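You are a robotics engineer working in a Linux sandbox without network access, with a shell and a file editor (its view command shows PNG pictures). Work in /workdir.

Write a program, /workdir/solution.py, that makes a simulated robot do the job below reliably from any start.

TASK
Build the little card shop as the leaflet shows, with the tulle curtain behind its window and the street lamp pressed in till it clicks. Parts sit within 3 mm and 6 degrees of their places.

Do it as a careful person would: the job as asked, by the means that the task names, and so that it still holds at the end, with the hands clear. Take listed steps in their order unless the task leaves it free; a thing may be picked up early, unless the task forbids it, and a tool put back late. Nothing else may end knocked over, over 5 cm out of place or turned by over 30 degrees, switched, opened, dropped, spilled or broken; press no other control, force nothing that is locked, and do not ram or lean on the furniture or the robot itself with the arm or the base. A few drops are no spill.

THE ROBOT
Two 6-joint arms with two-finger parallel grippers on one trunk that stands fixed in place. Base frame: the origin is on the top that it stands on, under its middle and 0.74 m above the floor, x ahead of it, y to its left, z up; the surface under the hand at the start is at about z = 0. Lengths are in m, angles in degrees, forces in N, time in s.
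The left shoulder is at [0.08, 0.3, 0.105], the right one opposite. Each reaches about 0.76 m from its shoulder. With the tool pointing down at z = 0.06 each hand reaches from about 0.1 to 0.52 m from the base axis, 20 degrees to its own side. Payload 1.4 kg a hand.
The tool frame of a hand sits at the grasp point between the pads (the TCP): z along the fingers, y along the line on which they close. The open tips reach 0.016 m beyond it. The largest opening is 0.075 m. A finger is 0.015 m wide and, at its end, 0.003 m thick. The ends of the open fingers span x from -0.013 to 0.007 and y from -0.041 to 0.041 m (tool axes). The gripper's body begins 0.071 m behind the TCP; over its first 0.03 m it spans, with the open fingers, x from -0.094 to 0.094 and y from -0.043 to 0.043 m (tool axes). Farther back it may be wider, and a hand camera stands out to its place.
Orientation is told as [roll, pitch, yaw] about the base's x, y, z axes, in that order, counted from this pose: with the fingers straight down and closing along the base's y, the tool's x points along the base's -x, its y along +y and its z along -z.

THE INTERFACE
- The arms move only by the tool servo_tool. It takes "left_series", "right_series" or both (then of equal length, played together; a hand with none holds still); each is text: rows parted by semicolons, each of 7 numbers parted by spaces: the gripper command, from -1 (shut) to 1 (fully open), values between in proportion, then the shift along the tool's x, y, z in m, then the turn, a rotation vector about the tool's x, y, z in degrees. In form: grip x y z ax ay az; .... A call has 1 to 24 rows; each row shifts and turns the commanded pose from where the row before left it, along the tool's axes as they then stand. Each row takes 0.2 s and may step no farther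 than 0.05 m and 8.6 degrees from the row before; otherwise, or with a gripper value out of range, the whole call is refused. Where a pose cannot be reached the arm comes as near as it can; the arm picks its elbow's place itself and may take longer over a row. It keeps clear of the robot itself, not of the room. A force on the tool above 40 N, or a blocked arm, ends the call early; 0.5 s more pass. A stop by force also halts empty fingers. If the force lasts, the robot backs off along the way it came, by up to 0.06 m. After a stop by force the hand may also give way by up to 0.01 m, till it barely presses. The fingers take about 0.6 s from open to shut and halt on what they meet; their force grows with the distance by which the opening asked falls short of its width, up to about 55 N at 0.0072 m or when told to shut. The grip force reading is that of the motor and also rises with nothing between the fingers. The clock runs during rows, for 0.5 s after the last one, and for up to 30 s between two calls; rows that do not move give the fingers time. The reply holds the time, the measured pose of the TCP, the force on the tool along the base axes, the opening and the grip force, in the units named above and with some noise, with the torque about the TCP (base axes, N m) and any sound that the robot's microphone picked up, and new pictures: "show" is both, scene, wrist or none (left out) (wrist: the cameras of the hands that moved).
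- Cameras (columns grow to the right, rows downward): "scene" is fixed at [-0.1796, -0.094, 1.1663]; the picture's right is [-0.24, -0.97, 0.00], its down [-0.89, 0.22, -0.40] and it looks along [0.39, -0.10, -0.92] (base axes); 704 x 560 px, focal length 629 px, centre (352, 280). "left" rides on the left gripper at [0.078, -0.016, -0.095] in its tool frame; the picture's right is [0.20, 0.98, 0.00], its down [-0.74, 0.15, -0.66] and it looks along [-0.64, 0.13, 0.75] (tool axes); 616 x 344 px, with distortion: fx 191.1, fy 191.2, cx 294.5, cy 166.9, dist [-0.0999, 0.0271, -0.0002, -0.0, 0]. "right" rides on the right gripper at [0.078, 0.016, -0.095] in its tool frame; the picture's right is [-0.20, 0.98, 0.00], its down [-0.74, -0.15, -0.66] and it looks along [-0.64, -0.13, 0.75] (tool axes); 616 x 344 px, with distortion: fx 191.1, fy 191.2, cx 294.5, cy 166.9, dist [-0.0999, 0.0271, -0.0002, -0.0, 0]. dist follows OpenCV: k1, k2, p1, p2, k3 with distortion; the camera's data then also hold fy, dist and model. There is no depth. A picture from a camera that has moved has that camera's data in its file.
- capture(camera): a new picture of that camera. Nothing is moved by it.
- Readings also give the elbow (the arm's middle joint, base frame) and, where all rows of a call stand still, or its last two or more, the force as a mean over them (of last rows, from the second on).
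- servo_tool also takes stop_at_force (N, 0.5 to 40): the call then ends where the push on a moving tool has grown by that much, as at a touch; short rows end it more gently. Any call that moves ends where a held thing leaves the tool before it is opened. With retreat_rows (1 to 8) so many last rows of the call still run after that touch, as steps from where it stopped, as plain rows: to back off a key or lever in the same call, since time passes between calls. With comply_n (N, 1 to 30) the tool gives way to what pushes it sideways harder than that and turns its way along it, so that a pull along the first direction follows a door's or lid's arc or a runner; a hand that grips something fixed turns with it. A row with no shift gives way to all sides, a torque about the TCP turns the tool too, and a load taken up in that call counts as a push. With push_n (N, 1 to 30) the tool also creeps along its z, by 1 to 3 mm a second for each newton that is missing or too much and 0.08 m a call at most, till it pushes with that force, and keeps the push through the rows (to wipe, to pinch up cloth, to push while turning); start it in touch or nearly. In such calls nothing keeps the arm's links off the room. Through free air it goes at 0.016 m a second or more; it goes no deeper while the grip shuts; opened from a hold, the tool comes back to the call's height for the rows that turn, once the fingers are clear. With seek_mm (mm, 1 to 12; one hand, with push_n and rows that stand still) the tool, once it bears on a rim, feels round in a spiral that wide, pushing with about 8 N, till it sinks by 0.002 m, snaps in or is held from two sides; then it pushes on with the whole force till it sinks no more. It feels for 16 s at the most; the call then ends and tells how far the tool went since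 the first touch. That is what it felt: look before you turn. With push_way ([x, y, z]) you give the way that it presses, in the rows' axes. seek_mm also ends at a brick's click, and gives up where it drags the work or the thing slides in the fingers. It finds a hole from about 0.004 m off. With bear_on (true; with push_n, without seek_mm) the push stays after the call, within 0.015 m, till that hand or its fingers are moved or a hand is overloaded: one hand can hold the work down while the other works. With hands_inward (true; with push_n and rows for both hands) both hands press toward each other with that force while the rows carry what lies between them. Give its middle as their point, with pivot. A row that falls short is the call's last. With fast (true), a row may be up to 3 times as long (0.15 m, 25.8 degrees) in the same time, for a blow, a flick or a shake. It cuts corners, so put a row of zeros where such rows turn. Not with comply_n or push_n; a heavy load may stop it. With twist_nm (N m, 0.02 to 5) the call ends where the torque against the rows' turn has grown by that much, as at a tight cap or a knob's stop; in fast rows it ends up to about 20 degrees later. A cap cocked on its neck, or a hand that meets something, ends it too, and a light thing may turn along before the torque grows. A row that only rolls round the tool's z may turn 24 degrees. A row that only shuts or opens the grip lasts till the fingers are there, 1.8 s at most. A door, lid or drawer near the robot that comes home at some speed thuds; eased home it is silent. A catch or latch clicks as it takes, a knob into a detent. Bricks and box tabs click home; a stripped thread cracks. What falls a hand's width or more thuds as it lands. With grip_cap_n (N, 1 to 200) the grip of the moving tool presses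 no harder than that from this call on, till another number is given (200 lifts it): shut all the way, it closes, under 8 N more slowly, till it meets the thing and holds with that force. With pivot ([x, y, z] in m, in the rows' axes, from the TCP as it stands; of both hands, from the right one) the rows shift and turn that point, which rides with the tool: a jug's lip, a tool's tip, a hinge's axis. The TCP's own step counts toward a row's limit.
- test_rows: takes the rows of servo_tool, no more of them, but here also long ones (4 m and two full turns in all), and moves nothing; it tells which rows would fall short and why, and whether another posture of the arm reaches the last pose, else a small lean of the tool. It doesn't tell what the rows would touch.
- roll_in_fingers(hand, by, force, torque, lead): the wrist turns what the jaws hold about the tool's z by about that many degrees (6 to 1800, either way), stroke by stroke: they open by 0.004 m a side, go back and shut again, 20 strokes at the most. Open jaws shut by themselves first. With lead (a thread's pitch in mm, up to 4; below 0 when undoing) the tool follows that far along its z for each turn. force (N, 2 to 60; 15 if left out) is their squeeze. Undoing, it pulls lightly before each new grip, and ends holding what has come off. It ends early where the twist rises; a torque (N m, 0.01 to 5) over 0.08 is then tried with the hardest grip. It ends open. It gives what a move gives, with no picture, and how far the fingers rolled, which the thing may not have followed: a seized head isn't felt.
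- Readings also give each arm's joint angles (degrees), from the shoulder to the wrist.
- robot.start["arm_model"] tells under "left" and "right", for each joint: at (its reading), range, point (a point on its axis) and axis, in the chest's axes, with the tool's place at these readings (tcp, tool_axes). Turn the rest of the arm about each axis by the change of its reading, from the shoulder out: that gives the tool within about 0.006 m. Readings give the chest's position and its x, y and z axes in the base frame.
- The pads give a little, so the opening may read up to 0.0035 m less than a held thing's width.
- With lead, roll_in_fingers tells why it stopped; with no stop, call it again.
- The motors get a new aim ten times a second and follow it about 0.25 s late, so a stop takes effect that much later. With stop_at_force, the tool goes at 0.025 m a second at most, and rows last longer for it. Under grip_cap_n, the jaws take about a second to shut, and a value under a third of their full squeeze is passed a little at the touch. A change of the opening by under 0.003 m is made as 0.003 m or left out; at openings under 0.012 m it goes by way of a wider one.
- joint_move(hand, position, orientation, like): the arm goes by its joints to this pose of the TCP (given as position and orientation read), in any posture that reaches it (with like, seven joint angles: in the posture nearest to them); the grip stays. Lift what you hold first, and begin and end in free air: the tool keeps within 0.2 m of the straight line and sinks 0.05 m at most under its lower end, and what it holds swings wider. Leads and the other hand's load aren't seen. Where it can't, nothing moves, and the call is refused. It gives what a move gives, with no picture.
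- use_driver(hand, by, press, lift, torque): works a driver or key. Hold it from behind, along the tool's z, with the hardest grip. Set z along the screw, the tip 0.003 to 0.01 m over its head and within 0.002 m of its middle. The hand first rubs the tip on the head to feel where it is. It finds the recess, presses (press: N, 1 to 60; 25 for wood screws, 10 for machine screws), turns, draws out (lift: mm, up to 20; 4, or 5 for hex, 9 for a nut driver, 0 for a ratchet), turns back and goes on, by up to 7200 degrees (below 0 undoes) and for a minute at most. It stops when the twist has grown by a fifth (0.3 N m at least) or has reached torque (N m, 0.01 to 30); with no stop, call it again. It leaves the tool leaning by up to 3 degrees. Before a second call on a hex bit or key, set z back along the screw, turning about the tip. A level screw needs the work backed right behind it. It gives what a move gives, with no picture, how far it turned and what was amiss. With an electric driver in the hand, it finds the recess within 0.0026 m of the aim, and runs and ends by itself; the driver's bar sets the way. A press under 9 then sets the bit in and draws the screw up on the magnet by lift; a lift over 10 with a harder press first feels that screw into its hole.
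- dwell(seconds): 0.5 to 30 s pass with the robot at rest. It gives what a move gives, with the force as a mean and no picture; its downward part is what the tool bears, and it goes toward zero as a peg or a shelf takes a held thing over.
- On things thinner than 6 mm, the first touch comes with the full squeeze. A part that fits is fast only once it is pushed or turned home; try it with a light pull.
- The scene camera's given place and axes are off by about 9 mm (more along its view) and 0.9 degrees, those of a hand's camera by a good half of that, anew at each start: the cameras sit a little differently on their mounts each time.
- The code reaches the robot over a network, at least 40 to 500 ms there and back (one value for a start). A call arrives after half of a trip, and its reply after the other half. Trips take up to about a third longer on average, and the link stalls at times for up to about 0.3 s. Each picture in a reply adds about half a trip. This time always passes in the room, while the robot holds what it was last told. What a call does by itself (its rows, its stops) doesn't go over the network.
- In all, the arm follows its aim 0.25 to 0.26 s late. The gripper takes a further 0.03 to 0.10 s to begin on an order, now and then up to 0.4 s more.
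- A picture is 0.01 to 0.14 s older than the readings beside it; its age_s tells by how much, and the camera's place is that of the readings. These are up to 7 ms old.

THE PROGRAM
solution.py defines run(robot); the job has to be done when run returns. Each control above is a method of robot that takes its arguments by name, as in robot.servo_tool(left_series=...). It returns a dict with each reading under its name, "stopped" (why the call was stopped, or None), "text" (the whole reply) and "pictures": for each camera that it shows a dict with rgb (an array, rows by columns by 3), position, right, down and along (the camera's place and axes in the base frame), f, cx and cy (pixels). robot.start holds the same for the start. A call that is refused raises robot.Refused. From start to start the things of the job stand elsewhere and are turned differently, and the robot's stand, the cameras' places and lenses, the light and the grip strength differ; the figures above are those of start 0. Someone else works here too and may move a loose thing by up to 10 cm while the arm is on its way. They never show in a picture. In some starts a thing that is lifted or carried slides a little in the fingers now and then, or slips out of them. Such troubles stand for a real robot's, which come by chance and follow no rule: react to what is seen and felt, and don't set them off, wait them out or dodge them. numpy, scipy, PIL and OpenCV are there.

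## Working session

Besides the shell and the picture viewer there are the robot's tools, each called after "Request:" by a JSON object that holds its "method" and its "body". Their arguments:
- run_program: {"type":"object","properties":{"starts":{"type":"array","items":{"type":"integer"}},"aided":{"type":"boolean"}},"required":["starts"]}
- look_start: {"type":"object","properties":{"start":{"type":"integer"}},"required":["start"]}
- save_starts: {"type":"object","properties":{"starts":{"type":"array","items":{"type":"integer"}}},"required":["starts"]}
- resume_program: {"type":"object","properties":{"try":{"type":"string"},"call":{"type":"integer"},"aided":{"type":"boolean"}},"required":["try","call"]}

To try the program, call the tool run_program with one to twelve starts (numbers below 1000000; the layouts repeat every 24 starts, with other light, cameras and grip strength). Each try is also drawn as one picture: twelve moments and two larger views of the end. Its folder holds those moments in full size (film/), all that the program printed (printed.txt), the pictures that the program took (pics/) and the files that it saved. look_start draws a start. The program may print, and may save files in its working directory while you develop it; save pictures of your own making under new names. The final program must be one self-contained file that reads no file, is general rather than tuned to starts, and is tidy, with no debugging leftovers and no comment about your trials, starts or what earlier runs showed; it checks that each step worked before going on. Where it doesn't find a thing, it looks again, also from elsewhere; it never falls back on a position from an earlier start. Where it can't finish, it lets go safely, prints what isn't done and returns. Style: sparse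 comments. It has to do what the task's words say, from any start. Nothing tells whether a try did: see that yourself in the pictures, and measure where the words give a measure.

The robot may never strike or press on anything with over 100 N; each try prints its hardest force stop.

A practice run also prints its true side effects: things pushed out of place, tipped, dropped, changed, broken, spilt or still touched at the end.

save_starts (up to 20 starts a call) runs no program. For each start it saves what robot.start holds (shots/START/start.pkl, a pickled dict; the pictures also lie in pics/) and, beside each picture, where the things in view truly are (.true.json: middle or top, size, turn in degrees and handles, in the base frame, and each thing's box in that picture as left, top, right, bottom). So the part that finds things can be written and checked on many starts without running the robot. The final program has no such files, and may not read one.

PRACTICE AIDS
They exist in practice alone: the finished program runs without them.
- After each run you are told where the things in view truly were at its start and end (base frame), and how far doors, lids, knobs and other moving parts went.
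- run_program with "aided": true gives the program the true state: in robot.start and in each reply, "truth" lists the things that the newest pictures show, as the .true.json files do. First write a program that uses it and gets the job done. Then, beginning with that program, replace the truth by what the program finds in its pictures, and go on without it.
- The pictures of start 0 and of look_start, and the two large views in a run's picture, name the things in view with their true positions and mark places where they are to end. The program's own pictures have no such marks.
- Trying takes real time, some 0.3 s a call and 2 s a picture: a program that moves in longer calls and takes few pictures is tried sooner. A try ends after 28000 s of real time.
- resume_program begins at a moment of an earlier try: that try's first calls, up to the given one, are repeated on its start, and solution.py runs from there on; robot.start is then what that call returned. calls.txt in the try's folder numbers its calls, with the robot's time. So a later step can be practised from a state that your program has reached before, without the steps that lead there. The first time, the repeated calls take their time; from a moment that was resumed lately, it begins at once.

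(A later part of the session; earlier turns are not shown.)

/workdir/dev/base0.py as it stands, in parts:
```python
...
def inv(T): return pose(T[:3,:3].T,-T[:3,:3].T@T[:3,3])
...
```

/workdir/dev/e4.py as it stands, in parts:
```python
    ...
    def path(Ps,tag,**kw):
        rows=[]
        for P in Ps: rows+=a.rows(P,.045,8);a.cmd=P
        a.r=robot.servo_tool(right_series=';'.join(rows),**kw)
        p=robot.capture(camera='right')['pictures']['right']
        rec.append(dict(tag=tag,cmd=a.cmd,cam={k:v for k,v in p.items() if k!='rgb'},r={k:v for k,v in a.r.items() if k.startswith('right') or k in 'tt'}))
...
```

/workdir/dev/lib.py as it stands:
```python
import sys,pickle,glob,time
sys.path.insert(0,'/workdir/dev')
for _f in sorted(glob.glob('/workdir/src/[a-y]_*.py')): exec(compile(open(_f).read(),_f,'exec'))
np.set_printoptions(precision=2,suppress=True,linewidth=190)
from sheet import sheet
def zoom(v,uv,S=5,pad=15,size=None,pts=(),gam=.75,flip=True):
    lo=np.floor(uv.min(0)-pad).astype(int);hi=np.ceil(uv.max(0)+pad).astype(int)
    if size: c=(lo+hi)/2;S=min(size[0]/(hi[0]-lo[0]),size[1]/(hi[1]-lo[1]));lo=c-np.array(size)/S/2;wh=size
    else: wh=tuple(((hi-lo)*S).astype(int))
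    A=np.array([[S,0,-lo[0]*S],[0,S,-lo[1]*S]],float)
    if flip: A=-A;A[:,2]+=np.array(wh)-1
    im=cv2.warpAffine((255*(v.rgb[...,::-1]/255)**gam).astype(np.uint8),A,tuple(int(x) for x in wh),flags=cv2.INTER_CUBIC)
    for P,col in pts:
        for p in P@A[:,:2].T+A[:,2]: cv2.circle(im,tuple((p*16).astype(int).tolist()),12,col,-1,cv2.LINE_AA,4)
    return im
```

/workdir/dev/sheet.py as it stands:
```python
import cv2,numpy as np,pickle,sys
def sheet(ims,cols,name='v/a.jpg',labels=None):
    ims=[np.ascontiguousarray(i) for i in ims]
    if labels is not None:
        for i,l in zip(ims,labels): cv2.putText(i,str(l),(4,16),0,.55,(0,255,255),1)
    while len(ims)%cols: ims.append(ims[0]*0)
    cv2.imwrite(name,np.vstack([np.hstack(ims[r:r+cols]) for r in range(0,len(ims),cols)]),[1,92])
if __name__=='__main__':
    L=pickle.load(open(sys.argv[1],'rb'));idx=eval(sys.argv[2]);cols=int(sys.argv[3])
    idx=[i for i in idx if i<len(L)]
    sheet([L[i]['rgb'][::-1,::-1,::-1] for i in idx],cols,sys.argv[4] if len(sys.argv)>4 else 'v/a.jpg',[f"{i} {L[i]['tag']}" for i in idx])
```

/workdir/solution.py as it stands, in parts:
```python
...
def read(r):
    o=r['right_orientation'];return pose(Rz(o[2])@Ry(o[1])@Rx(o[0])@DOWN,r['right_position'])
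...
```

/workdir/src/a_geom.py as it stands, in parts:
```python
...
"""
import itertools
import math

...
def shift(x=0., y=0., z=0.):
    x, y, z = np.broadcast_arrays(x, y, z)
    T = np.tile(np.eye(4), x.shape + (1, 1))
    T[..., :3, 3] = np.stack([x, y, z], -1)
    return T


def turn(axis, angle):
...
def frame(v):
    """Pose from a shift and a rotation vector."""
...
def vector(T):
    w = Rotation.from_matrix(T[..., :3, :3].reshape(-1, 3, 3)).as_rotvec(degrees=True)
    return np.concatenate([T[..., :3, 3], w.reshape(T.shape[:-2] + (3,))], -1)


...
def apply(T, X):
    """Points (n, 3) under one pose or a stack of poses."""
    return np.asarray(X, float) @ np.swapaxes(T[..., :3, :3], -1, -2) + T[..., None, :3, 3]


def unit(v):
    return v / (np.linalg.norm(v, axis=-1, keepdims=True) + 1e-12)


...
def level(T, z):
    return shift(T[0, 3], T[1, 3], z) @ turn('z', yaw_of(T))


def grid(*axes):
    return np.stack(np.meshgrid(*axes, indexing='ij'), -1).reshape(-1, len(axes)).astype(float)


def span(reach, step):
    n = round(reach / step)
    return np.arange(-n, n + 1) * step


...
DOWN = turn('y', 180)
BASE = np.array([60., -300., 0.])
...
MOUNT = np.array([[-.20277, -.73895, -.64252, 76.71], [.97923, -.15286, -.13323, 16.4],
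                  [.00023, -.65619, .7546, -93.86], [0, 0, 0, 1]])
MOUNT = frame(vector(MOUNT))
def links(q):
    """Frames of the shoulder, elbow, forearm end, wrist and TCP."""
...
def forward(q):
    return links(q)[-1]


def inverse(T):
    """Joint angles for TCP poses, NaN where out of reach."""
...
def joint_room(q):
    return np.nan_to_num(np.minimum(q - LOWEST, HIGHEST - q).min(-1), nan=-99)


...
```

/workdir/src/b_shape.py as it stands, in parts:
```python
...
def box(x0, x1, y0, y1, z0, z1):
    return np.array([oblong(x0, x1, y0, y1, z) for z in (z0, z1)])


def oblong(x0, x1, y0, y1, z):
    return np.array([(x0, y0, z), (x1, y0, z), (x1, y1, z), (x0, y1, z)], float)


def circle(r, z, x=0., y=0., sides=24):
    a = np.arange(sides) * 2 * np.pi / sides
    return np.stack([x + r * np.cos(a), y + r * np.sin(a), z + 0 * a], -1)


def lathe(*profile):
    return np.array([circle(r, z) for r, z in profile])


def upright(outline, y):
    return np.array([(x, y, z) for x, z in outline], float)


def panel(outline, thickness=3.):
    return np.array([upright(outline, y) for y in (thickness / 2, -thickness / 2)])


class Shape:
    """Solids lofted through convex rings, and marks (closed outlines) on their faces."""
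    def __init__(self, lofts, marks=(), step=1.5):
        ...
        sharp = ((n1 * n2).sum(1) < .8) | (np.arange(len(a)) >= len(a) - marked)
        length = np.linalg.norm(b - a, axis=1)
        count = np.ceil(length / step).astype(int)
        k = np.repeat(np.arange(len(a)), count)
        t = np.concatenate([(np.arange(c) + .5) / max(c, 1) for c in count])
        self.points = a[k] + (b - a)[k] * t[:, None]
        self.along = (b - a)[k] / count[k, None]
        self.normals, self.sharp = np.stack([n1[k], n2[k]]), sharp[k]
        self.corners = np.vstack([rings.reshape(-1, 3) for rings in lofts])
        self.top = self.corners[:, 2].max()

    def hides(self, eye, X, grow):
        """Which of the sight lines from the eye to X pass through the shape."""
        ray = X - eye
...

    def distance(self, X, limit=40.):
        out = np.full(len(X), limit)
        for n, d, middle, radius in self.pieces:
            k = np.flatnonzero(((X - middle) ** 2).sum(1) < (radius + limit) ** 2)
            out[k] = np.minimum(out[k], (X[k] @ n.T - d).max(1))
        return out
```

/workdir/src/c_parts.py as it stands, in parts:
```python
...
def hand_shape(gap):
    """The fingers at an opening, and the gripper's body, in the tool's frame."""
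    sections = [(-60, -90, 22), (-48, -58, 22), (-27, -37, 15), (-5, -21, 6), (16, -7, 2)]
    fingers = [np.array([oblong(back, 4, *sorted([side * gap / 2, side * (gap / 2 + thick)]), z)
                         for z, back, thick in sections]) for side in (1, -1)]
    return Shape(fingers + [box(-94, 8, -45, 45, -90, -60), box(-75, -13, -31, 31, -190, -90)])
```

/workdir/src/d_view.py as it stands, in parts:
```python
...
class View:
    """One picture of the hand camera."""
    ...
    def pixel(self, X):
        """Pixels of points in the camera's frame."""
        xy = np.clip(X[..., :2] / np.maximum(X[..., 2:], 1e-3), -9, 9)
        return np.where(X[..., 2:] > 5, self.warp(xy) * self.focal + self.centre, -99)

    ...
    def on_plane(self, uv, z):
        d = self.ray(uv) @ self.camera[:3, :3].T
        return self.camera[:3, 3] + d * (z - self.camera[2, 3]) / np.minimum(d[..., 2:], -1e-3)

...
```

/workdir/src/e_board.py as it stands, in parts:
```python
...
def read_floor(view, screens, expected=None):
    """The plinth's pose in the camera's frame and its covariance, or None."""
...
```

```bash
cd /workdir; cat > src/f_calib.py <<'E'


# ---------------------------------------------------------------- calibration

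JOINT_PLAY = np.array([.1, .04, .04, .04, .05, .06])


def whitener(covariance):
    return np.linalg.inv(np.linalg.cholesky(covariance))


def play(q, point):
    """Covariance that the joints' play gives to a pose fixed in the tool's frame."""
    J = vector(inv(forward(q) @ point) @ forward(q + .01 * np.eye(6)) @ point).T / .01 * JOINT_PLAY
    return J @ J.T + np.diag([.2, .2, .2, .03, .03, .03]) ** 2


class Calibration:
    """Offsets of the joint readings and the camera's true place on the hand."""
    SPREAD = np.array([.01, 2, 2, 2, 2, 2, 3, 3, 5, .5, .5, .5])

    def __init__(self):
        self.set(np.zeros(12))

    def set(self, values):
        self.values, self.offset, self.mount = values, values[:6], MOUNT @ frame(values[6:])

    def place(self, view):
        view.hand = forward(view.q + self.offset)
        view.camera = view.hand @ self.mount

    def fit(self, views, tips=None):
        """Fits to pictures of the plinth at rest; gives its pose and each picture's misfit."""
        q, seen = np.array([v.q for v in views]), np.array([v.board[0] for v in views])
        white = np.array([whitener(v.board[1] + play(v.q, self.mount @ v.board[0])) for v in views])
        start = level(forward(q[-1] + self.offset) @ self.mount @ seen[-1], 0)

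        def misfit(x):
            plinth = forward(q + x[:6]) @ MOUNT @ frame(x[6:12]) @ seen
            off = vector(inv(plinth) @ start @ shift(x[12], x[13]) @ turn('z', x[14]))
            return (white @ off[..., None]).ravel()

        def residuals(x):
            return np.r_[misfit(x), x[:12] / self.SPREAD, tips(MOUNT @ frame(x[6:12])) if tips else []]
        x = least_squares(residuals, np.r_[self.values, 0, 0, 0], loss='soft_l1', f_scale=2).x
        self.set(x[:12])
        return start @ shift(x[12], x[13]) @ turn('z', x[14]), misfit(x).reshape(-1, 6).std(1)
E
cat > /tmp/t.py <<'E'
import sys;sys.path.insert(0,'/workdir/dev')
from lib import *
CAL={}
for run,idx in [('008_start7',range(5,14)),('006_start7',range(50,94)),('006_start2',range(50,94)),('006_start19',range(50,94)),('005_start2',range(3,20))]:
  L=pickle.load(open(f'runs/{run}/log.pkl','rb'));V=[];c=Calibration()
  for i in idx:
    p=L[i];v=View(p,p.get('gap',.075)*1000);c.place(v);v.board=read_floor(v,[(hand_shape(v.gap),v.hand)])
    if v.board and p['tag'] in('cal','rand','plinth','grip','post','rack'): V.append(v)
  t=time.time();P,m=c.fit(V);print(run,len(V),{v.gap for v in V}.__len__(),V[0].gap,c.values,vector(P),m.round(1)[:12],time.time()-t);CAL[run]=c.values
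  if len(V)>20:
    for k in range(3):
      c=Calibration();P,m=c.fit(V[k::3]);print('    ',c.values,vector(P))
pickle.dump(CAL,open('v/CAL.pkl','wb'))
E
python /tmp/t.py
```

```text
008_start7 9 1 0.0 [ -0.    -0.42   1.17  -2.73  -0.38  -3.37   0.5    4.57 -13.2   -0.42   0.03  -0.23] [ 283.93 -410.68    0.     -0.     -0.    -91.63] [1.5 0.7 1.1 0.7 0.9 0.9 0.7 1.4 2.1] 0.06534504890441895
006_start7 43 1 3.8 [  0.    -0.18   0.19  -2.02  -0.39  -3.51   0.34   2.45 -11.15  -0.36   0.05  -0.21] [ 285.45 -411.06    0.     -0.     -0.    -91.49] [1.  0.8 0.5 0.9 1.  0.7 0.6 1.3 0.9 1.1 0.9 0.8] 0.11642241477966309
     [  0.    -0.14   0.34  -2.24  -0.44  -3.43   0.49   2.97 -11.99  -0.35   0.    -0.26] [ 285.72 -410.75    0.     -0.     -0.    -91.53]
     [ -0.    -0.32   0.39  -2.08  -0.41  -3.6    0.32   2.53 -11.3   -0.38   0.07  -0.19] [ 284.89 -410.84    0.     -0.     -0.    -91.34]
     [ -0.    -0.07  -0.24  -1.71  -0.35  -3.52   0.2    1.5  -10.06  -0.36   0.09  -0.17] [ 285.8  -411.62    0.     -0.     -0.    -91.58]
006_start2 38 1 3.4 [-0.   -0.41  1.13  1.13  1.42 -0.33  0.69  6.39 -5.97 -0.27  0.04 -0.03] [ 251.11 -416.26    0.     -0.     -0.    -98.01] [1.5 1.4 1.8 1.3 1.1 0.7 0.7 0.8 1.3 1.  1.3 2.3] 0.10949230194091797
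     [ 0.   -0.54  1.    1.36  1.34 -0.58  1.04  5.74 -5.28 -0.34  0.02 -0.1 ] [ 251.34 -416.1     0.     -0.     -0.    -97.72]
     [ 0.   -0.31  1.07  1.27  1.4  -0.15  0.08  6.29 -5.7  -0.35  0.02  0.01] [ 250.78 -416.6     0.     -0.     -0.    -98.26]
     [-0.    0.02  0.94  0.73  1.47 -0.34  0.58  6.38 -7.43 -0.19  0.07 -0.01] [ 252.54 -416.21    0.     -0.     -0.    -98.03]
006_start19 43 1 3.2 [-0.   -0.23  0.3  -2.66  0.67 -1.91 -1.73  1.36 -3.1   0.02  0.03  0.02] [ 267.35 -396.27    0.     -0.     -0.    -95.35] [1.1 1.1 0.8 1.  0.8 0.8 0.8 1.2 1.  1.6 1.7 1. ] 0.12315797805786133
     [ 0.   -0.24  0.66 -3.    0.48 -2.03 -1.28  2.31 -4.13 -0.04 -0.03 -0.07] [ 267.69 -395.69    0.     -0.     -0.    -95.18]
     [-0.   -0.26  0.42 -2.77  0.69 -1.91 -1.59  1.57 -3.44 -0.02  0.06  0.03] [ 267.46 -396.09    0.     -0.     -0.    -95.32]
     [ 0.   -0.08 -0.35 -2.2   0.81 -1.8  -2.05  0.17 -1.38  0.16  0.04  0.05] [ 267.8  -397.17    0.     -0.     -0.    -95.52]
005_start2 16 1 0.0 [-0.    0.07  0.6   1.76  1.5  -0.34  1.21  3.56 -5.93 -1.15 -0.03 -0.14] [ 245.37 -351.69    0.     -0.     -0.    -97.68] [1.1 1.6 1.6 1.8 1.  1.8 2.1 2.2 2.5 2.5 0.8 1.3] 0.11704230308532715
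```

```bash
cd /workdir; cat > /tmp/t2.py <<'E'
import sys;sys.path.insert(0,'/workdir/dev')
from lib import *
import os
if not os.path.exists('v/VV.pkl'):
  VV={}
  for run,idx in [('006_start7',range(50,94)),('006_start2',range(50,94)),('006_start19',range(50,94))]:
    L=pickle.load(open(f'runs/{run}/log.pkl','rb'));V=[];c=Calibration();prev=None
    for i in idx:
      p=L[i];v=View(p,p.get('gap',.075)*1000);c.place(v);v.board=read_floor(v,[(hand_shape(v.gap),v.hand)])
      dq=v.q-prev if prev is not None else v.q*0;prev=v.q
      if v.board and p['tag']=='rand': V.append((v.q,v.board[0],v.board[1],dq))
    VV[run]=V
  pickle.dump(VV,open('v/VV.pkl','wb'))
VV=pickle.load(open('v/VV.pkl','rb'))
def grav(q):
    sh,el,fo,wr,tcp=links(q);w5=fo@shift(0,0,-74)
    ms=[(1.3,apply(sh,[[0,0,135]])[:,0],1),(.9,apply(el,[[120,0,40]])[:,0],2),(.45,apply(fo,[[25,0,-40]])[:,0],3),(.4,apply(wr,[[0,0,10]])[:,0],4),(.7,apply(wr,[[3,0,80]])[:,0],5)]
    ax=[None,(sh,1,1),(el,1,1),(fo,1,1),(w5,0,-1),(wr,2,1)];t=np.zeros(q.shape)
    for m,c,l in ms:
        for j in range(1,l+1):
            F,k,s=ax[j];t[:,j]+=(np.cross((c-F[:,:3,3])/1000,[0,0,-9.81*m])*F[:,:3,k]*s).sum(1)
    return t
for run,V in VV.items():
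  q,seen,cov,dq=map(np.array,zip(*V));g=grav(q);print(run,'g sd',g.std(0),g.mean(0),'q sd',q.std(0))
  white=np.array([whitener(c+play(a,MOUNT@s)) for a,s,c in zip(q,seen,cov)]);start=level(forward(q[0])@MOUNT@seen[0],0)
  for name,use in [('base',[]),('z',[15]),('z tilt',[15,16,17]),('flex',range(19,23)),('flex z',[15,*range(19,23)]),('flex z bl',[15,*range(19,23),*range(24,30)]),('gain z bl',[15,*range(24,36)]),('all',range(15,36))]:
    m=np.zeros(36);m[:15]=1;m[list(use)]=1
    def mis(x):
      x=x*m;pl=forward(q+x[:6]+x[18:24]*g+x[24:30]*np.clip(dq/.5,-1,1)+x[30:36]*(q-q.mean(0))/100)@MOUNT@frame(x[6:12])@seen
      return (white@vector(inv(pl)@frame([0,0,x[15],x[16],x[17],0])@start@shift(x[12],x[13])@turn('z',x[14]))[...,None]).ravel()
    x=least_squares(lambda x:np.r_[mis(x),x[:12]/Calibration.SPREAD,x[15]/10,x[16:]/2],np.zeros(36)).x
    print('%10s %.3f'%(name,mis(x).std()),x[1:6],'cam(tool)',MOUNT[:3,:3]@x[6:9],x[9:12],x[list(use)])
E
python /tmp/t2.py
```

```text
006_start7 g sd [0.   1.32 0.11 0.11 0.1  0.  ] [ 0.    5.42  5.16  0.3  -0.03  0.  ] q sd [15.3   9.88 10.12  5.01 10.01 39.64]
      base 0.902 [-0.17  0.2  -2.03 -0.39 -3.47] cam(tool) [  5.3    1.36 -10.1 ] [-0.36  0.08 -0.24] []
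         z 0.870 [-0.2  -0.28 -1.53 -0.39 -3.47] cam(tool) [  5.23   1.33 -10.85] [-0.36  0.09 -0.23] [2.98]
    z tilt 0.860 [-0.1  -0.25 -1.55 -0.35 -3.5 ] cam(tool) [  5.24   1.43 -10.92] [-0.39  0.09 -0.24] [ 3.08 -0.02  0.14]
      flex 0.867 [-0.43 -0.3  -1.87 -0.38 -3.45] cam(tool) [ 5.22  1.37 -9.06] [-0.36  0.08 -0.25] [0.02 0.07 0.23 0.55]
    flex z 0.855 [-0.41 -1.   -1.5  -0.38 -3.46] cam(tool) [ 5.17  1.34 -9.91] [-0.36  0.08 -0.24] [2.26 0.02 0.15 0.06 0.39]
 flex z bl 0.623 [-0.38 -0.98 -1.45 -0.37 -3.43] cam(tool) [ 5.31  1.34 -9.99] [-0.39  0.08 -0.24] [ 2.5   0.02  0.13  0.06  0.21 -0.12 -0.01 -0.01 -0.01 -0.04 -0.07]
 gain z bl 0.628 [-0.22 -0.51 -1.27 -0.38 -3.44] cam(tool) [  5.28   1.35 -10.01] [-0.4   0.08 -0.24] [ 3.21 -0.11 -0.01 -0.01 -0.01 -0.04 -0.07 -0.1   0.19  0.02 -0.29 -0.23  0.02]
       all 0.515 [ 0.3  -0.93 -1.52 -0.35 -3.48] cam(tool) [ 5.49  1.5  -8.36] [-0.52  0.09 -0.25] [ 2.67  0.2   0.68  0.    0.03  0.13  0.23  0.41  0.66 -0.12  0.   -0.01 -0.01 -0.06 -0.06 -0.25 -0.33 -0.15 -0.   -0.61  0.01]
006_start2 g sd [0.   1.11 0.12 0.14 0.1  0.  ] [ 0.    4.69  5.14  0.25 -0.01  0.  ] q sd [13.76  8.3   8.11  4.6  10.02 30.47]
      base 1.555 [-0.38  1.12  1.1   1.42 -0.39] cam(tool) [-0.96  0.58 -8.81] [-0.28  0.05 -0.03] []
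         z 1.349 [-0.36 -0.88  3.06  1.44 -0.29] cam(tool) [-1.12  0.55 -9.71] [-0.27  0.04 -0.03] [9.59]
    z tilt 1.020 [ 0.16 -0.55  2.95  1.89 -0.43] cam(tool) [ -0.51   1.17 -10.42] [-0.5   0.1  -0.03] [ 8.44 -0.37  0.75]
      flex 1.264 [-0.67  1.81  1.09  1.41 -0.3 ] cam(tool) [-1.11  0.49 -7.58] [-0.27  0.01 -0.05] [ 0.03 -0.16  1.07  0.21]
    flex z 1.244 [-0.6   0.8   1.81  1.41 -0.28] cam(tool) [-1.14  0.5  -8.36] [-0.27  0.02 -0.05] [ 3.71  0.02 -0.1   0.83  0.07]
 flex z bl 1.118 [-0.66  0.38  2.16  1.41 -0.27] cam(tool) [-1.1   0.47 -8.53] [-0.28  0.01 -0.05] [ 5.26  0.05 -0.09  0.68 -0.07 -0.11 -0.06 -0.01 -0.04 -0.03 -0.03]
 gain z bl 1.106 [-0.34 -1.49  3.62  1.4  -0.29] cam(tool) [-1.02  0.49 -8.63] [-0.27 -0.   -0.06] [11.08 -0.12 -0.06  0.01 -0.03 -0.03 -0.02  0.31  0.24 -0.43 -1.83  0.08 -0.16]
       all 0.559 [ 0.73 -0.04  2.3   1.86 -0.45] cam(tool) [-0.28  1.04 -6.87] [-0.61  0.11 -0.01] [ 4.16 -0.22  1.18 -0.   -0.03  0.01  0.76  0.7   0.17 -0.14 -0.03 -0.02 -0.03 -0.02 -0.02 -0.05  0.97 -0.04 -0.12 -0.58 -0.04]
006_start19 g sd [0.   1.08 0.12 0.13 0.1  0.  ] [ 0.    5.04  5.15  0.28 -0.03  0.  ] q sd [15.44  8.16  8.19  5.01  9.67 34.03]
      base 1.171 [-0.24  0.33 -2.67  0.67 -1.9 ] cam(tool) [ 1.29 -1.5  -3.3 ] [0.02 0.03 0.01] []
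         z 1.156 [-0.25 -0.1  -2.24  0.67 -1.89] cam(tool) [ 1.22 -1.54 -3.71] [0.02 0.04 0.02] [2.33]
    z tilt 0.827 [ 0.42  0.08 -2.32  0.94 -2.05] cam(tool) [ 1.3  -0.79 -4.11] [-0.13  0.03 -0.06] [ 2.61 -0.17  0.85]
      flex 1.114 [-0.89  1.09 -2.97  0.65 -1.93] cam(tool) [ 0.82 -1.52 -4.17] [0.05 0.03 0.  ] [ 0.07 -0.05  0.29 -0.27]
    flex z 1.110 [-0.87  0.6  -2.68  0.65 -1.93] cam(tool) [ 0.78 -1.55 -4.69] [0.05 0.04 0.01] [ 1.64  0.06 -0.01  0.17 -0.37]
 flex z bl 0.972 [-0.95  0.58 -2.59  0.64 -1.95] cam(tool) [ 0.86 -1.49 -4.75] [0.03 0.03 0.  ] [ 2.04  0.09 -0.02  0.15 -0.38 -0.1  -0.05 -0.01 -0.01 -0.01 -0.06]
 gain z bl 0.975 [-0.49  0.17 -2.28  0.66 -1.95] cam(tool) [ 0.96 -1.5  -4.8 ] [0.04 0.03 0.  ] [ 3.27 -0.11 -0.05 -0.01 -0.01 -0.01 -0.06  0.13  1.16  0.08 -0.18  0.38 -0.05]
       all 0.494 [ 0.57  0.11 -2.36  0.92 -2.06] cam(tool) [ 1.46 -0.71 -1.98] [-0.23  0.03 -0.07] [ 1.83 -0.02  1.21 -0.    0.04  0.01  0.28  0.15  0.41 -0.12 -0.   -0.01 -0.01 -0.04 -0.06 -0.16 -0.36 -0.1  -0.09 -0.71 -0.03]
```

```bash
cd /workdir; cat > /tmp/t3.py <<'E'
import sys;sys.path.insert(0,'/workdir/dev')
from lib import *
CAL=pickle.load(open('v/CAL.pkl','rb'))
L=pickle.load(open('runs/008_start7/log.pkl','rb'));c=Calibration();c.set(CAL['006_start7'])
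def flat(i,uv,H,R=22,S=7,flip=True):
    v=View(L[i],0);c.place(v);uv=np.array([615,343])-uv
    P=v.on_plane(np.array(uv,float),H);d=P-v.camera[:3,3];s=unit(np.array([d[1],-d[0],0]))
    r,z=np.meshgrid(np.arange(-R,R,1/S),np.arange(H+6,-14,-1/S))
    X=np.r_[P[:2],0]+r[...,None]*s+z[...,None]*[0,0,1];u=v.pixel(apply(inv(v.camera),X)).astype(np.float32)
    im=cv2.remap((255*(v.rgb[...,::-1]/255)**.6).astype(np.uint8),u,None,cv2.INTER_CUBIC)
    for z in range(0,int(H)+5,10): y=int((H+6-z)*S);cv2.line(im,(0,y),(12,y),(0,0,255));cv2.putText(im,str(z),(14,y+4),0,.4,(0,0,255))
    for r in (-15,-10,-5,0,5,10,15): x=int((r+R)*S);cv2.line(im,(x,0),(x,10),(0,0,255));cv2.line(im,(x,im.shape[0]-10),(x,im.shape[0]),(0,0,255))
    print(i,P,np.linalg.norm(d),np.degrees(np.arctan2(-d[2],np.hypot(*d[:2]))))
    return np.pad(im,((700-im.shape[0],0),(0,0),(0,0)))
sheet([flat(15,(206,184),70),flat(16,(373,168),70),flat(16,(490,143),76),flat(17,(448,168),76),flat(16,(254,218),32)],5)
E
python /tmp/t3.py; python dev/sheet.py runs/005_start2/log.pkl "range(26,36)" 2 v/b.jpg
```

```text
15 [491.66 553.6   60.65] 1070.0816526996907 0.45213097020010107
16 [ 256.29 -593.2    70.  ] 93.52142078626069 3.3021188773016674
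16 [ 72.55 326.78  59.92] 854.9928895537341 1.0368054531100666
17 [ 218.58 -690.44   76.  ] 131.9253852178318 13.92486505703999
16 [ 361.92 -567.26   32.  ] 174.2956687232221 14.414034971499763
```

View /workdir/v/a.jpg

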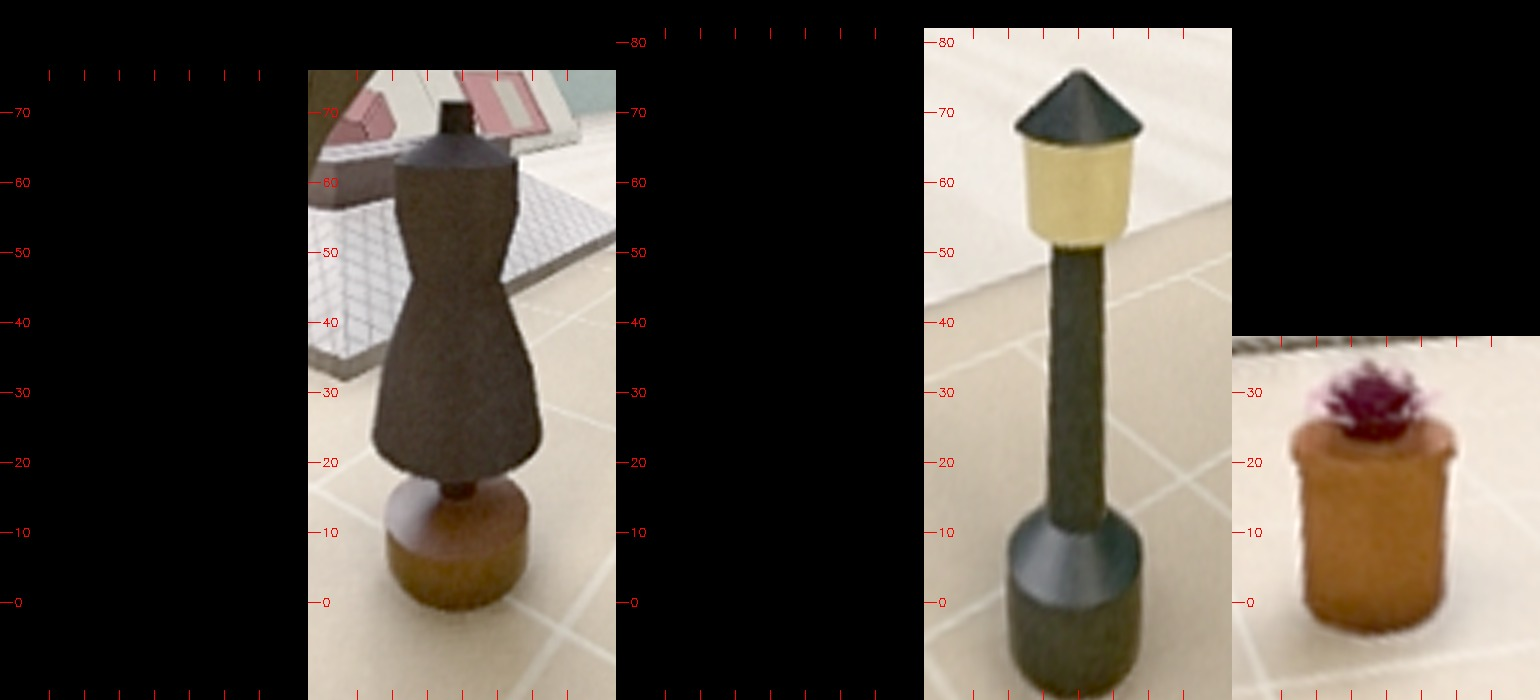

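```bash
cd /workdir; python - <<'E'
s=open('src/b_shape.py').read()
s=s.replace('''        self.corners = np.vstack([rings.reshape(-1, 3) for rings in lofts])
        self.top = self.corners[:, 2].max()
''','''        self.corners = np.vstack([rings.reshape(-1, 3) for rings in lofts])
        self.low, self.high = self.corners.min(0), self.corners.max(0)
        solid = np.vstack([self.corners, self.points[k < len(a) - marked]])
        self.hull = solid[np.unique(np.round(solid / 4), axis=0, return_index=True)[1]]
''')
a=s.index('    def distance')
s=s[:a]+'''    def distance(self, X, limit=30.):
        out = np.full(X.shape[:-1], limit)
        near = ((X > self.low - limit) & (X < self.high + limit)).all(-1)
        if near.any():
            X = X[near].T
            out[near] = np.min([(n @ X - d[:, None]).max(0) for n, d, _, _ in self.pieces], 0)
        return np.minimum(out, limit)


def separation(shape, poses, obstacles):
    """Least distance between a shape at each of the poses and the (shape, pose) obstacles."""
    out = np.full(len(poses), 30.)
    for other, T in obstacles:
        local = inv(T) @ poses
        corners = apply(local, shape.corners)
        k = ((corners.max(1) > other.low - 30) & (corners.min(1) < other.high + 30)).all(1)
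        if k.any():
            out[k] = np.min([out[k], other.distance(apply(local[k], shape.hull)).min(1),
                             shape.distance(apply(inv(local[k]), other.hull)).min(1)], 0)
    return out
'''
open('src/b_shape.py','w').write(s)
s=open('src/a_geom.py').read().replace('import itertools\n','import functools\nimport itertools\n');open('src/a_geom.py','w').write(s)
E
cat > src/c_parts.py <<'E'


# ---------------------------------------------------------------- the kit

FLOOR, POST_TOP, RAIL_TOP, RACK_FLOOR = 16., 101., 18., 6.
UP = (0, 0, 1)
POSTS = list(itertools.product((-72, 72), (-22, 62)))
SOCKETS = {
    'counter': oblong(-53.4, -14.6, 23.6, 44.4, FLOOR),
    'dress form': circle(10.9, FLOOR, 26, 14),
    'curtain': oblong(-7.4, 59.4, -9.7, -6.3, FLOOR),
    'gate': oblong(-58.4, -17.6, -40.7, -37.3, FLOOR),
    'left pot': circle(10.2, FLOOR, 6, -58),
    'right pot': circle(10.2, FLOOR, 46, -58),
    'lamp': circle(9.3, FLOOR, -80, -60),
}


def card(width, height, marks=()):
    outline = [(-width / 2, 0), (width / 2, 0), (width / 2, height), (-width / 2, height)]
    return Shape([panel(outline)], [(upright(m, side * 1.5), (0, side, 0))
                                    for m in marks for side in (1, -1)], step=2)


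def arch(radius, centre, x=0.):
    a = np.linspace(0, np.pi, 13)
    return [(x - radius, 0), (x + radius, 0), *zip(x + radius * np.cos(a), centre + radius * np.sin(a))]


PLINTH = Shape([box(-100, 100, -80, 80, 0, FLOOR)]
               + [box(x - 7, x + 7, y - 7, y + 7, FLOOR, POST_TOP) for x, y in POSTS],
               [(outline, UP) for outline in SOCKETS.values()], step=3)
RACK = Shape([box(-88, 88, -130, 130, 0, RACK_FLOOR)]
             + [box(-88, 88, y - 7, y + 7, RACK_FLOOR, RAIL_TOP) for y in span(112, 56)], step=4)
LONG_WALL, SIDE_WALL, CURTAIN, SIGN = card(137, 84), card(77, 84), card(66, 78), card(56, 36)
GATE = Shape([panel(arch(20, 48))])
COUNTER = Shape([box(-19, 19, -10, 10, 0, 34)])
CHIMNEY = Shape([box(-9, 9, -9, 9, 0, 34)])
DRESS_FORM = Shape([lathe((10.5, 0), (10.5, 7), (2.5, 10), (2.5, 20), (13, 20), (11.3, 30), (6.5, 44),
                          (9.4, 54), (9.2, 61), (2.3, 65), (2.3, 70))])
LAMP = Shape([lathe((9, 0), (9, 12), (3.5, 17), (3.5, 55), (6.5, 55), (7.2, 68), (8.3, 68), (.3, 76))])
POT = Shape([lathe((10, 0), (10.3, 21), (11.5, 21), (11.5, 24), (7, 24), (7.5, 29), (3, 32))])
ROOF = Shape([np.array([oblong(-85, 85, -55, 55, 0), oblong(-85, 85, -55, 55, 4),
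                        oblong(-50, 50, -13, 13, 32)]), box(-50, 50, -13, 13, 32, 46)], step=2)
ROOM = Shape([np.array([oblong(480, 700, -1000, 500, 0), oblong(640, 700, -1000, 500, 280)]),
              box(-60, 55, -55, 55, 0, 500)], step=20)


@functools.cache
def hand_shape(gap):
    """The fingers at an opening, the gripper's body and the camera, in the tool's frame."""
    sections = [(-60, -90, 22), (-48, -58, 22), (-27, -37, 15), (-5, -21, 6), (16, -7, 2)]
    fingers = [np.array([oblong(back, 4, *sorted([side * gap / 2, side * (gap / 2 + thick)]), z)
                         for z, back, thick in sections]) for side in (1, -1)]
    return Shape(fingers + [box(-96, 8, -45, 45, -90, -60), box(-80, -10, -35, 35, -200, -90),
                            box(-10, 100, -5, 38, -135, -100)], step=2)
E
cat > src/g_arm.py <<'E'


# ---------------------------------------------------------------- motion

LAG = np.array([.2, .45, .42, .27, .4, .33])


class Trouble(Exception):
    """A step did not go as it should."""


class Arm:
    """The right arm. Joint angles given to it and read from it are the calibrated ones."""

    def __init__(self, robot):
        self.robot, self.calibration = robot, Calibration()
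        self.note(robot.start)
        self.aim, self.grip, self.in_step = self.reading, 1., False

    def note(self, reply):
        roll, pitch, yaw = reply['right_orientation']
        self.reading = inverse(shift(*np.asarray(reply['right_position']) * 1000) @ turn('z', yaw)
                               @ turn('y', pitch) @ turn('x', roll) @ DOWN)
        self.gap = max(reply['right_finger_gap'] * 1000, 0)
        self.reply = reply

    @property
    def q(self):
        return self.reading + self.calibration.offset

    @property
    def pose(self):
        return forward(self.q)

    def send(self, path, **options):
        """Plays joint angles as rows, one for each, with more between those that lie far apart."""
        aims = [self.aim]
        for q in np.reshape(path, (-1, 6)) - self.calibration.offset:
            step = vector(inv(forward(aims[-1])) @ forward(q))
            size = max(np.linalg.norm(step[:3]) / 32, np.linalg.norm(step[3:]) / 7,
                       np.abs(q - aims[-1]).max() / 8)
            aims.extend(np.linspace(aims[-1], q, int(size) + 2)[1:])
        poses = forward(np.array(aims))
        rows = ['%.4f %.6f %.6f %.6f %.4f %.4f %.4f' % (self.grip, *v[:3] / 1000, *v[3:])
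                for v in vector(inv(poses[:-1]) @ poses[1:])]
        for i in range(0, len(rows), 24):
            self.note(self.robot.servo_tool(right_series=';'.join(rows[i:i + 24]), **options))
            if self.reply['stopped']:
                self.aim, self.in_step = self.reading, False
                raise Trouble(self.reply['stopped'])
        self.aim = aims[-1]

    def go(self, path, **options):
        """Follows a path and leads each joint by its friction's lag."""
        path = np.reshape(path, (-1, 6))
        way = np.diff(np.vstack([self.q, path]), axis=0)
        self.send(path + LAG * np.clip(way / .3, -1, 1), **options)

    def set_aim(self):
        """Ties the servo's aim to a known pose; for free air only."""
        T = forward(self.reading)
        angles = Rotation.from_matrix((T @ DOWN)[:3, :3]).as_euler('xyz', degrees=True)
        self.aim = self.reading
        self.note(self.robot.joint_move(hand='right', position=(T[:3, 3] / 1000).tolist(),
                                        orientation=angles.tolist(),
                                        like=self.reply['right_joint angles']))
        self.in_step = True

    def fingers(self, gap, force=200, rows=1):
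        self.grip = gap / 37.5 - 1
        self.send([self.aim + self.calibration.offset] * rows, grip_cap_n=force)

    def look(self):
        view = View(self.robot.capture(camera='right')['pictures']['right'], self.gap)
        self.calibration.place(view)
        return view


def pitched(T, point, angle):
    """The pose T leant outward from the arm's base, about a point."""
    swing = inverse(T)[0]
    if np.isnan(swing):
        swing = math.degrees(math.atan2(*(T[:3, 3] - BASE)[1::-1]))
    hinge = shift(*point) @ turn('z', swing)
    return hinge @ turn('y', -np.asarray(angle)) @ inv(hinge) @ T


def straight(a, b, step=8.):
    """Poses from a (left out) to b."""
    v = vector(inv(a) @ b)
    n = int(max(np.linalg.norm(v[:3]) / step, np.linalg.norm(v[3:]) / step * 2)) + 1
    return a @ frame(np.linspace(0, 1, n + 1)[1:, None] * v)


class Space:
    """Knows what stands in the way of the hand and its load."""

    def __init__(self, obstacles, gap, load=None):
        self.obstacles = obstacles + [(ROOM, np.eye(4))]
        self.bodies = [(hand_shape(round(gap)), np.eye(4))] + ([load] if load else [])
        self.corners = np.vstack([apply(T, shape.corners) for shape, T in self.bodies])

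    def height(self, hands):
        return apply(hands, self.corners)[..., 2].min(-1)

    def clearance(self, q):
        shoulder, elbow, forearm, _, hands = links(np.reshape(q, (-1, 6)))
        out = [separation(shape, hands @ T, self.obstacles) for shape, T in self.bodies]
        bones = np.concatenate([apply(shoulder, grid([0], [0], range(100, 265, 40))),
                                apply(elbow, grid(range(0, 245, 40), [0], [50])),
                                forearm[:, None, :3, 3]], 1)
        out += [shape.distance(apply(inv(T), bones), 65).min(1) - 35 for shape, T in self.obstacles]
        return np.min(out, 0)

    def column(self, T, ceiling):
        """Joint angles that lift the hand from T till all of it is over the ceiling, or None."""
        path = [inverse(T)]
        foot = self.corners[apply(T, self.corners)[:, 2].argmin()]
        while self.height(T) < ceiling:
            T = shift(z=min(15, ceiling + 1 - self.height(T))) @ T
            options = pitched(T, apply(T, [foot])[0], np.arange(0, 12, .5))
            ok = joint_room(inverse(options)) > 1.5
            if not ok.any() or len(path) > 20:
                return None
            T = options[ok.argmax()]
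            path.append(inverse(T))
        return np.array(path)

    def route(self, a, b, ceiling):
        """Joint angles from a to b, with the forearm raised so as to pass over everything."""
        path = np.linspace(a, b, int(np.abs(b - a).max() / 6) + 2)
        need = min(self.clearance([a, b]).min(), 25) - 1
        floor = min(self.height(forward([a, b])).min(), ceiling) - 1
        bow = np.sin(np.linspace(0, np.pi, len(path)))[:, None] ** .6
        for elbow, shoulder in sorted(grid(range(0, 41, 4), range(0, 31, 10)).tolist(), key=sum):
            q = path - bow.round(6) * [0, shoulder, elbow - shoulder * .7, 0, 0, 0]
            if (joint_room(q[1:]).min() > 0 and self.height(forward(q)).min() > floor
                    and self.clearance(q).min() > need):
                return q[1:]
        raise Trouble('no free way for the arm')
E
cat > dev/x1.py <<'E'


def run(robot):
    import pickle
    arm=Arm(robot);rng=np.random.default_rng(1);log=[]
    tr={t['name']:t for t in robot.start['truth']}
    def look(tag):
        r=robot.capture(camera='right');p=dict(r['pictures']['right']);p.update(tag=tag,gap=arm.gap/1000,truth=r.get('truth'),q=arm.reading,aim=arm.aim,cam='right');log.append(p)
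        v=View(p,arm.gap);arm.calibration.place(v);return v
    sp=Space([],75)
    arm.go(sp.column(arm.pose,150));arm.set_aim()
    t=tr['shop plinth'];P=shift(t['centre'][0]*1000,t['centre'][1]*1000)@turn('z',t['yaw'])
    sp=Space([(PLINTH,P)],75)
    def cands(target,ds,n=20000,zmin=125):
        R=turn('z',rng.uniform(-180,180,n))@turn('x',rng.uniform(-40,40,n))@turn('y',rng.uniform(-40,40,n))@DOWN@MOUNT
        R[:,:3,3]=0;ray=unit(np.c_[rng.uniform(-.7,.7,n),rng.uniform(-.5,-.2,n),np.ones(n)]);d=(R[:,:3,:3]@ray[...,None])[...,0]
        R[:,:3,3]=target-d*rng.uniform(*ds,n)[:,None];T=R@inv(MOUNT);q=inverse(T)
        ok=(joint_room(q)>3)&(sp.height(T)>zmin)&(d[:,2]<-.6)&(np.hypot(T[:,0,3]-60,T[:,1,3]+300)>150)&(q[:,0]<50)
        q=q[ok][:600];return q[sp.clearance(q)>25]
    Q=cands(apply(P,[[0,25,16]])[0],(170,300));pick=[0];W=np.array([1.5,1,1,1,1,.5])
    for i in range(39): pick.append(np.min(np.linalg.norm((Q[:,None]-Q[pick])*W,axis=2),1).argmax())
    Q=list(Q[pick]);print(np.std(Q,0));k=0
    while Q:
        q=Q.pop(np.abs((np.array(Q)-arm.q)).max(1).argmin());k+=1
        arm.grip=[1,-1,0,-.7][k%4]
        try: arm.go(sp.route(arm.q,q,125));arm.send([arm.aim]*2)
        except (Trouble,robot.Refused) as e: print(e);continue
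        if np.abs(arm.q-q).max()>1: print('off',q,arm.q-q)
        look('rand')
    arm.grip=1
    for name in ['little dress form','little street lamp','little rose pot','little shop counter','brick chimney','lattice roof','slotted panel stand','shop front wall','arched gate']:
        if name not in tr: continue
        Q=cands(np.array(tr[name]['centre'])*1000,(130,210) if name[:3] not in('lat','slo') else (170,260),60000,120)
        if len(Q)<4: print('no',name);continue
        C=(forward(Q)@MOUNT)[:,:3,3];pick=[C[:,2].argmin()]
        for i in range(2): pick.append(np.min(np.linalg.norm((C[:,None]-C[pick])[...,:2],axis=2),1).argmax())
        for q in Q[pick]:
            try: arm.go(sp.route(arm.q,q,120))
            except (Trouble,robot.Refused) as e: print(e);continue
            look(name)
    pickle.dump(log,open('log.pkl','wb'))
E
cat src/[a-y]_*.py dev/x1.py > solution.py; python -c "
import time;t=time.time()
import solution as s;print(time.time()-t,len(s.hand_shape(20).hull),len(s.PLINTH.hull),len(s.LAMP.hull),len(s.LAMP.points),len(s.ROOM.hull),len(s.RACK.hull))"
```

```text
0.4442911148071289 1136 804 222 1737 554 886
```

Request:
{"method": "run_program", "body": {"starts": [7,2,12,9], "aided": true}}

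```text
start 7: the program ran to its end; ended at 226 s after 155 calls; force stops 0; side effects: none; picture: runs/009_start7/film.png
truly, at the start (base frame, m): shop plinth middle [0.277, -0.409, 0.051], turned -91.0 degrees; striped rear wall middle [0.441, -0.2, 0.048], turned -90.0 degrees; short side wall middle [0.273, -0.24, 0.048], turned -90.0 degrees; short side wall middle [0.329, -0.16, 0.048], turned -90.0 degrees; shop front wall middle [0.385, -0.2, 0.048], turned -90.0 degrees; tulle curtain middle [0.217, -0.24, 0.045], turned -90.0 degrees; arched gate middle [0.215, -0.15, 0.04], turned -90.0 degrees; little dress form middle [0.254, -0.595, 0.035], turned 125.0 degrees; little shop counter middle [0.142, -0.502, 0.017], turned -58.0 degrees; little rose pot middle [0.352, -0.561, 0.016], turned -112.0 degrees; little rose pot middle [0.399, -0.486, 0.016], turned -54.0 degrees; lattice roof middle [0.365, -0.708, 0.023], turned -90.0 degrees; roof sign middle [0.271, -0.155, 0.024], turned -90.0 degrees; brick chimney middle [0.058, -0.53, 0.017], turned 61.0 degrees; little street lamp middle [0.219, -0.68, 0.038], turned 113.0 degrees; blue house page middle [0.37, 0.245, 0.005], turned -92.0 degrees
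truly, at the end (base frame, m): shop plinth middle [0.277, -0.409, 0.051], turned -91.0 degrees; striped rear wall middle [0.441, -0.2, 0.048], turned -90.0 degrees; short side wall middle [0.273, -0.24, 0.048], turned -90.0 degrees; short side wall middle [0.329, -0.16, 0.048], turned -90.0 degrees; shop front wall middle [0.385, -0.2, 0.048], turned -90.0 degrees; tulle curtain middle [0.217, -0.24, 0.045], turned -90.0 degrees; arched gate middle [0.215, -0.15, 0.04], turned -90.0 degrees; little dress form middle [0.254, -0.595, 0.035], turned 125.0 degrees; little shop counter middle [0.142, -0.502, 0.017], turned -58.0 degrees; little rose pot middle [0.352, -0.561, 0.016], turned -112.0 degrees; little rose pot middle [0.399, -0.486, 0.016], turned -54.0 degrees; lattice roof middle [0.365, -0.708, 0.023], turned -90.0 degrees; roof sign middle [0.271, -0.155, 0.024], turned -90.0 degrees; brick chimney middle [0.058, -0.53, 0.017], turned 61.0 degrees; little street lamp middle [0.219, -0.68, 0.038], turned 113.0 degrees; blue house page middle [0.37, 0.245, 0.005], turned -92.0 degrees
[32.94130459 23.64622993 19.95587729 12.90401493 26.9636929  74.32385975]
no free way for the arm
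no little rose pot
no little shop counter
no brick chimney

start 2: the program ran to its end; ended at 274 s after 152 calls; force stops 0; side effects: none; picture: runs/009_start2/film.png
truly, at the start (base frame, m): shop plinth middle [0.256, -0.348, 0.051], turned -97.0 degrees; striped rear wall middle [0.438, -0.128, 0.048], turned -90.0 degrees; short side wall middle [0.27, -0.168, 0.048], turned -90.0 degrees; short side wall middle [0.326, -0.088, 0.048], turned -90.0 degrees; shop front wall middle [0.382, -0.128, 0.048], turned -90.0 degrees; tulle curtain middle [0.214, -0.168, 0.045], turned -90.0 degrees; arched gate middle [0.212, -0.078, 0.04], turned -90.0 degrees; little shop counter middle [0.402, -0.458, 0.017], turned 118.0 degrees; little rose pot middle [0.44, -0.37, 0.016], turned 174.0 degrees; little rose pot middle [0.073, -0.577, 0.016], turned 152.0 degrees; lattice roof middle [0.381, -0.652, 0.023], turned -106.0 degrees; roof sign middle [0.268, -0.083, 0.024], turned -90.0 degrees; brick chimney middle [0.233, -0.552, 0.017], turned 106.0 degrees; little street lamp middle [0.277, -0.646, 0.038], turned 87.0 degrees; blue house page middle [0.37, 0.295, 0.005], turned -92.0 degrees; card shop leaflet middle [0.581, -0.356, 0.133], turned -87.0 degrees
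truly, at the end (base frame, m): shop plinth middle [0.256, -0.348, 0.051], turned -97.0 degrees; striped rear wall middle [0.438, -0.128, 0.048], turned -90.0 degrees; short side wall middle [0.27, -0.168, 0.048], turned -90.0 degrees; short side wall middle [0.326, -0.088, 0.048], turned -90.0 degrees; shop front wall middle [0.382, -0.128, 0.048], turned -90.0 degrees; tulle curtain middle [0.214, -0.168, 0.045], turned -90.0 degrees; arched gate middle [0.212, -0.078, 0.04], turned -90.0 degrees; little dress form middle [0.13, -0.27, 0.035], turned 1.0 degrees; little shop counter middle [0.402, -0.458, 0.017], turned 118.0 degrees; little rose pot middle [0.44, -0.37, 0.016], turned 174.0 degrees; little rose pot middle [0.073, -0.577, 0.016], turned 152.0 degrees; lattice roof middle [0.381, -0.652, 0.023], turned -106.0 degrees; roof sign middle [0.268, -0.083, 0.024], turned -90.0 degrees; brick chimney middle [0.233, -0.552, 0.017], turned 106.0 degrees; little street lamp middle [0.277, -0.646, 0.038], turned 87.0 degrees; blue house page middle [0.37, 0.295, 0.005], turned -92.0 degrees
[32.00160223 21.54894349 15.19614211  9.802407   25.05696626 72.15340451]
off [-33.55434834 -57.15438977 132.0730963   68.62416236  72.78857661
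  53.49302197] [-1.34673905  0.08820468  0.02741508  0.13791254 -1.34411877 -1.36294037]
no little rose pot
no little shop counter
no brick chimney

start 12: the program ran to its end; ended at 240 s after 159 calls; force stops 0; side effects: none; picture: runs/009_start12/film.png
truly, at the start (base frame, m): shop plinth middle [0.334, -0.369, 0.051], turned 99.0 degrees; striped rear wall middle [0.357, -0.094, 0.048], turned -79.0 degrees; short side wall middle [0.2, -0.166, 0.048], turned -79.0 degrees; short side wall middle [0.24, -0.076, 0.048], turned -79.0 degrees; shop front wall middle [0.302, -0.105, 0.048], turned -79.0 degrees; tulle curtain middle [0.145, -0.177, 0.045], turned -79.0 degrees; arched gate middle [0.126, -0.089, 0.04], turned -79.0 degrees; little dress form middle [0.355, -0.542, 0.035], turned -26.0 degrees; little shop counter middle [0.16, -0.627, 0.017], turned 163.0 degrees; little rose pot middle [0.434, -0.155, 0.016], turned -84.0 degrees; little rose pot middle [0.166, -0.528, 0.016], turned -15.0 degrees; lattice roof middle [0.404, -0.667, 0.023], turned 83.0 degrees; roof sign middle [0.182, -0.083, 0.024], turned -79.0 degrees; brick chimney middle [0.463, -0.427, 0.017], turned -75.0 degrees; little street lamp middle [0.242, -0.62, 0.038], turned 92.0 degrees; blue house page middle [0.37, 0.345, 0.005], turned -92.0 degrees
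truly, at the end (base frame, m): shop plinth middle [0.334, -0.369, 0.051], turned 99.0 degrees; striped rear wall middle [0.357, -0.094, 0.048], turned -79.0 degrees; short side wall middle [0.2, -0.166, 0.048], turned -79.0 degrees; short side wall middle [0.24, -0.076, 0.048], turned -79.0 degrees; shop front wall middle [0.302, -0.105, 0.048], turned -79.0 degrees; tulle curtain middle [0.145, -0.177, 0.045], turned -79.0 degrees; arched gate middle [0.126, -0.089, 0.04], turned -79.0 degrees; little dress form middle [0.355, -0.542, 0.035], turned -26.0 degrees; little shop counter middle [0.16, -0.627, 0.017], turned 163.0 degrees; little rose pot middle [0.434, -0.155, 0.016], turned -84.0 degrees; little rose pot middle [0.166, -0.528, 0.016], turned -15.0 degrees; lattice roof middle [0.404, -0.667, 0.023], turned 83.0 degrees; roof sign middle [0.182, -0.083, 0.024], turned -79.0 degrees; brick chimney middle [0.463, -0.427, 0.017], turned -75.0 degrees; little street lamp middle [0.242, -0.62, 0.038], turned 92.0 degrees; blue house page middle [0.37, 0.345, 0.005], turned -92.0 degrees
[29.69054354 21.15665283 17.69730938 11.78390366 25.72132304 74.51810534]
off [  42.59250151  -46.34420231  134.48331494   75.40278341  124.45397164
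 -100.02878505] [-0.20864878 -0.43548496 -0.03472332 -0.24991358 -0.47813731 -1.04583228]
no little rose pot
no little shop counter
no brick chimney

start 9: the program ran to its end; ended at 238 s after 159 calls; force stops 0; side effects: none; picture: runs/009_start9/film.png
truly, at the start (base frame, m): shop plinth middle [0.214, -0.43, 0.051], turned 85.0 degrees; striped rear wall middle [0.422, -0.192, 0.048], turned -83.0 degrees; short side wall middle [0.26, -0.251, 0.048], turned -83.0 degrees; short side wall middle [0.306, -0.165, 0.048], turned -83.0 degrees; shop front wall middle [0.367, -0.199, 0.048], turned -83.0 degrees; tulle curtain middle [0.204, -0.258, 0.045], turned -83.0 degrees; arched gate middle [0.193, -0.168, 0.04], turned -83.0 degrees; little dress form middle [0.432, -0.353, 0.035], turned 96.0 degrees; little shop counter middle [0.253, -0.611, 0.017], turned 20.0 degrees; little rose pot middle [0.388, -0.504, 0.016], turned 126.0 degrees; little rose pot middle [0.193, -0.672, 0.016], turned -58.0 degrees; lattice roof middle [0.377, -0.656, 0.023], turned 96.0 degrees; roof sign middle [0.249, -0.167, 0.024], turned -83.0 degrees; brick chimney middle [0.106, -0.619, 0.017], turned 105.0 degrees; little street lamp middle [0.237, -0.72, 0.038], turned 117.0 degrees; blue house page middle [0.37, 0.245, 0.005], turned -92.0 degrees
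truly, at the end (base frame, m): shop plinth middle [0.214, -0.43, 0.051], turned 85.0 degrees; striped rear wall middle [0.422, -0.192, 0.048], turned -83.0 degrees; short side wall middle [0.26, -0.251, 0.048], turned -83.0 degrees; short side wall middle [0.306, -0.165, 0.048], turned -83.0 degrees; shop front wall middle [0.367, -0.199, 0.048], turned -83.0 degrees; tulle curtain middle [0.204, -0.258, 0.045], turned -83.0 degrees; arched gate middle [0.193, -0.168, 0.04], turned -83.0 degrees; little dress form middle [0.432, -0.353, 0.035], turned 96.0 degrees; little shop counter middle [0.253, -0.611, 0.017], turned 20.0 degrees; little rose pot middle [0.388, -0.504, 0.016], turned 126.0 degrees; little rose pot middle [0.193, -0.672, 0.016], turned -58.0 degrees; lattice roof middle [0.377, -0.656, 0.023], turned 96.0 degrees; roof sign middle [0.249, -0.167, 0.024], turned -83.0 degrees; brick chimney middle [0.106, -0.619, 0.017], turned 105.0 degrees; little street lamp middle [0.237, -0.72, 0.038], turned 117.0 degrees; blue house page middle [0.37, 0.245, 0.005], turned -92.0 degrees
[41.79822447 19.94848081 13.36232057  7.49239502 24.61040212 78.46677404]
off [ -30.87279095  -63.60482685  129.96622837   73.4201999    91.80611371
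 -109.08387714] [ 1.31148304 -0.33676955  0.27053973 -0.05273331  0.89951014  0.83769989]
no little rose pot
no little shop counter
no brick chimney
```

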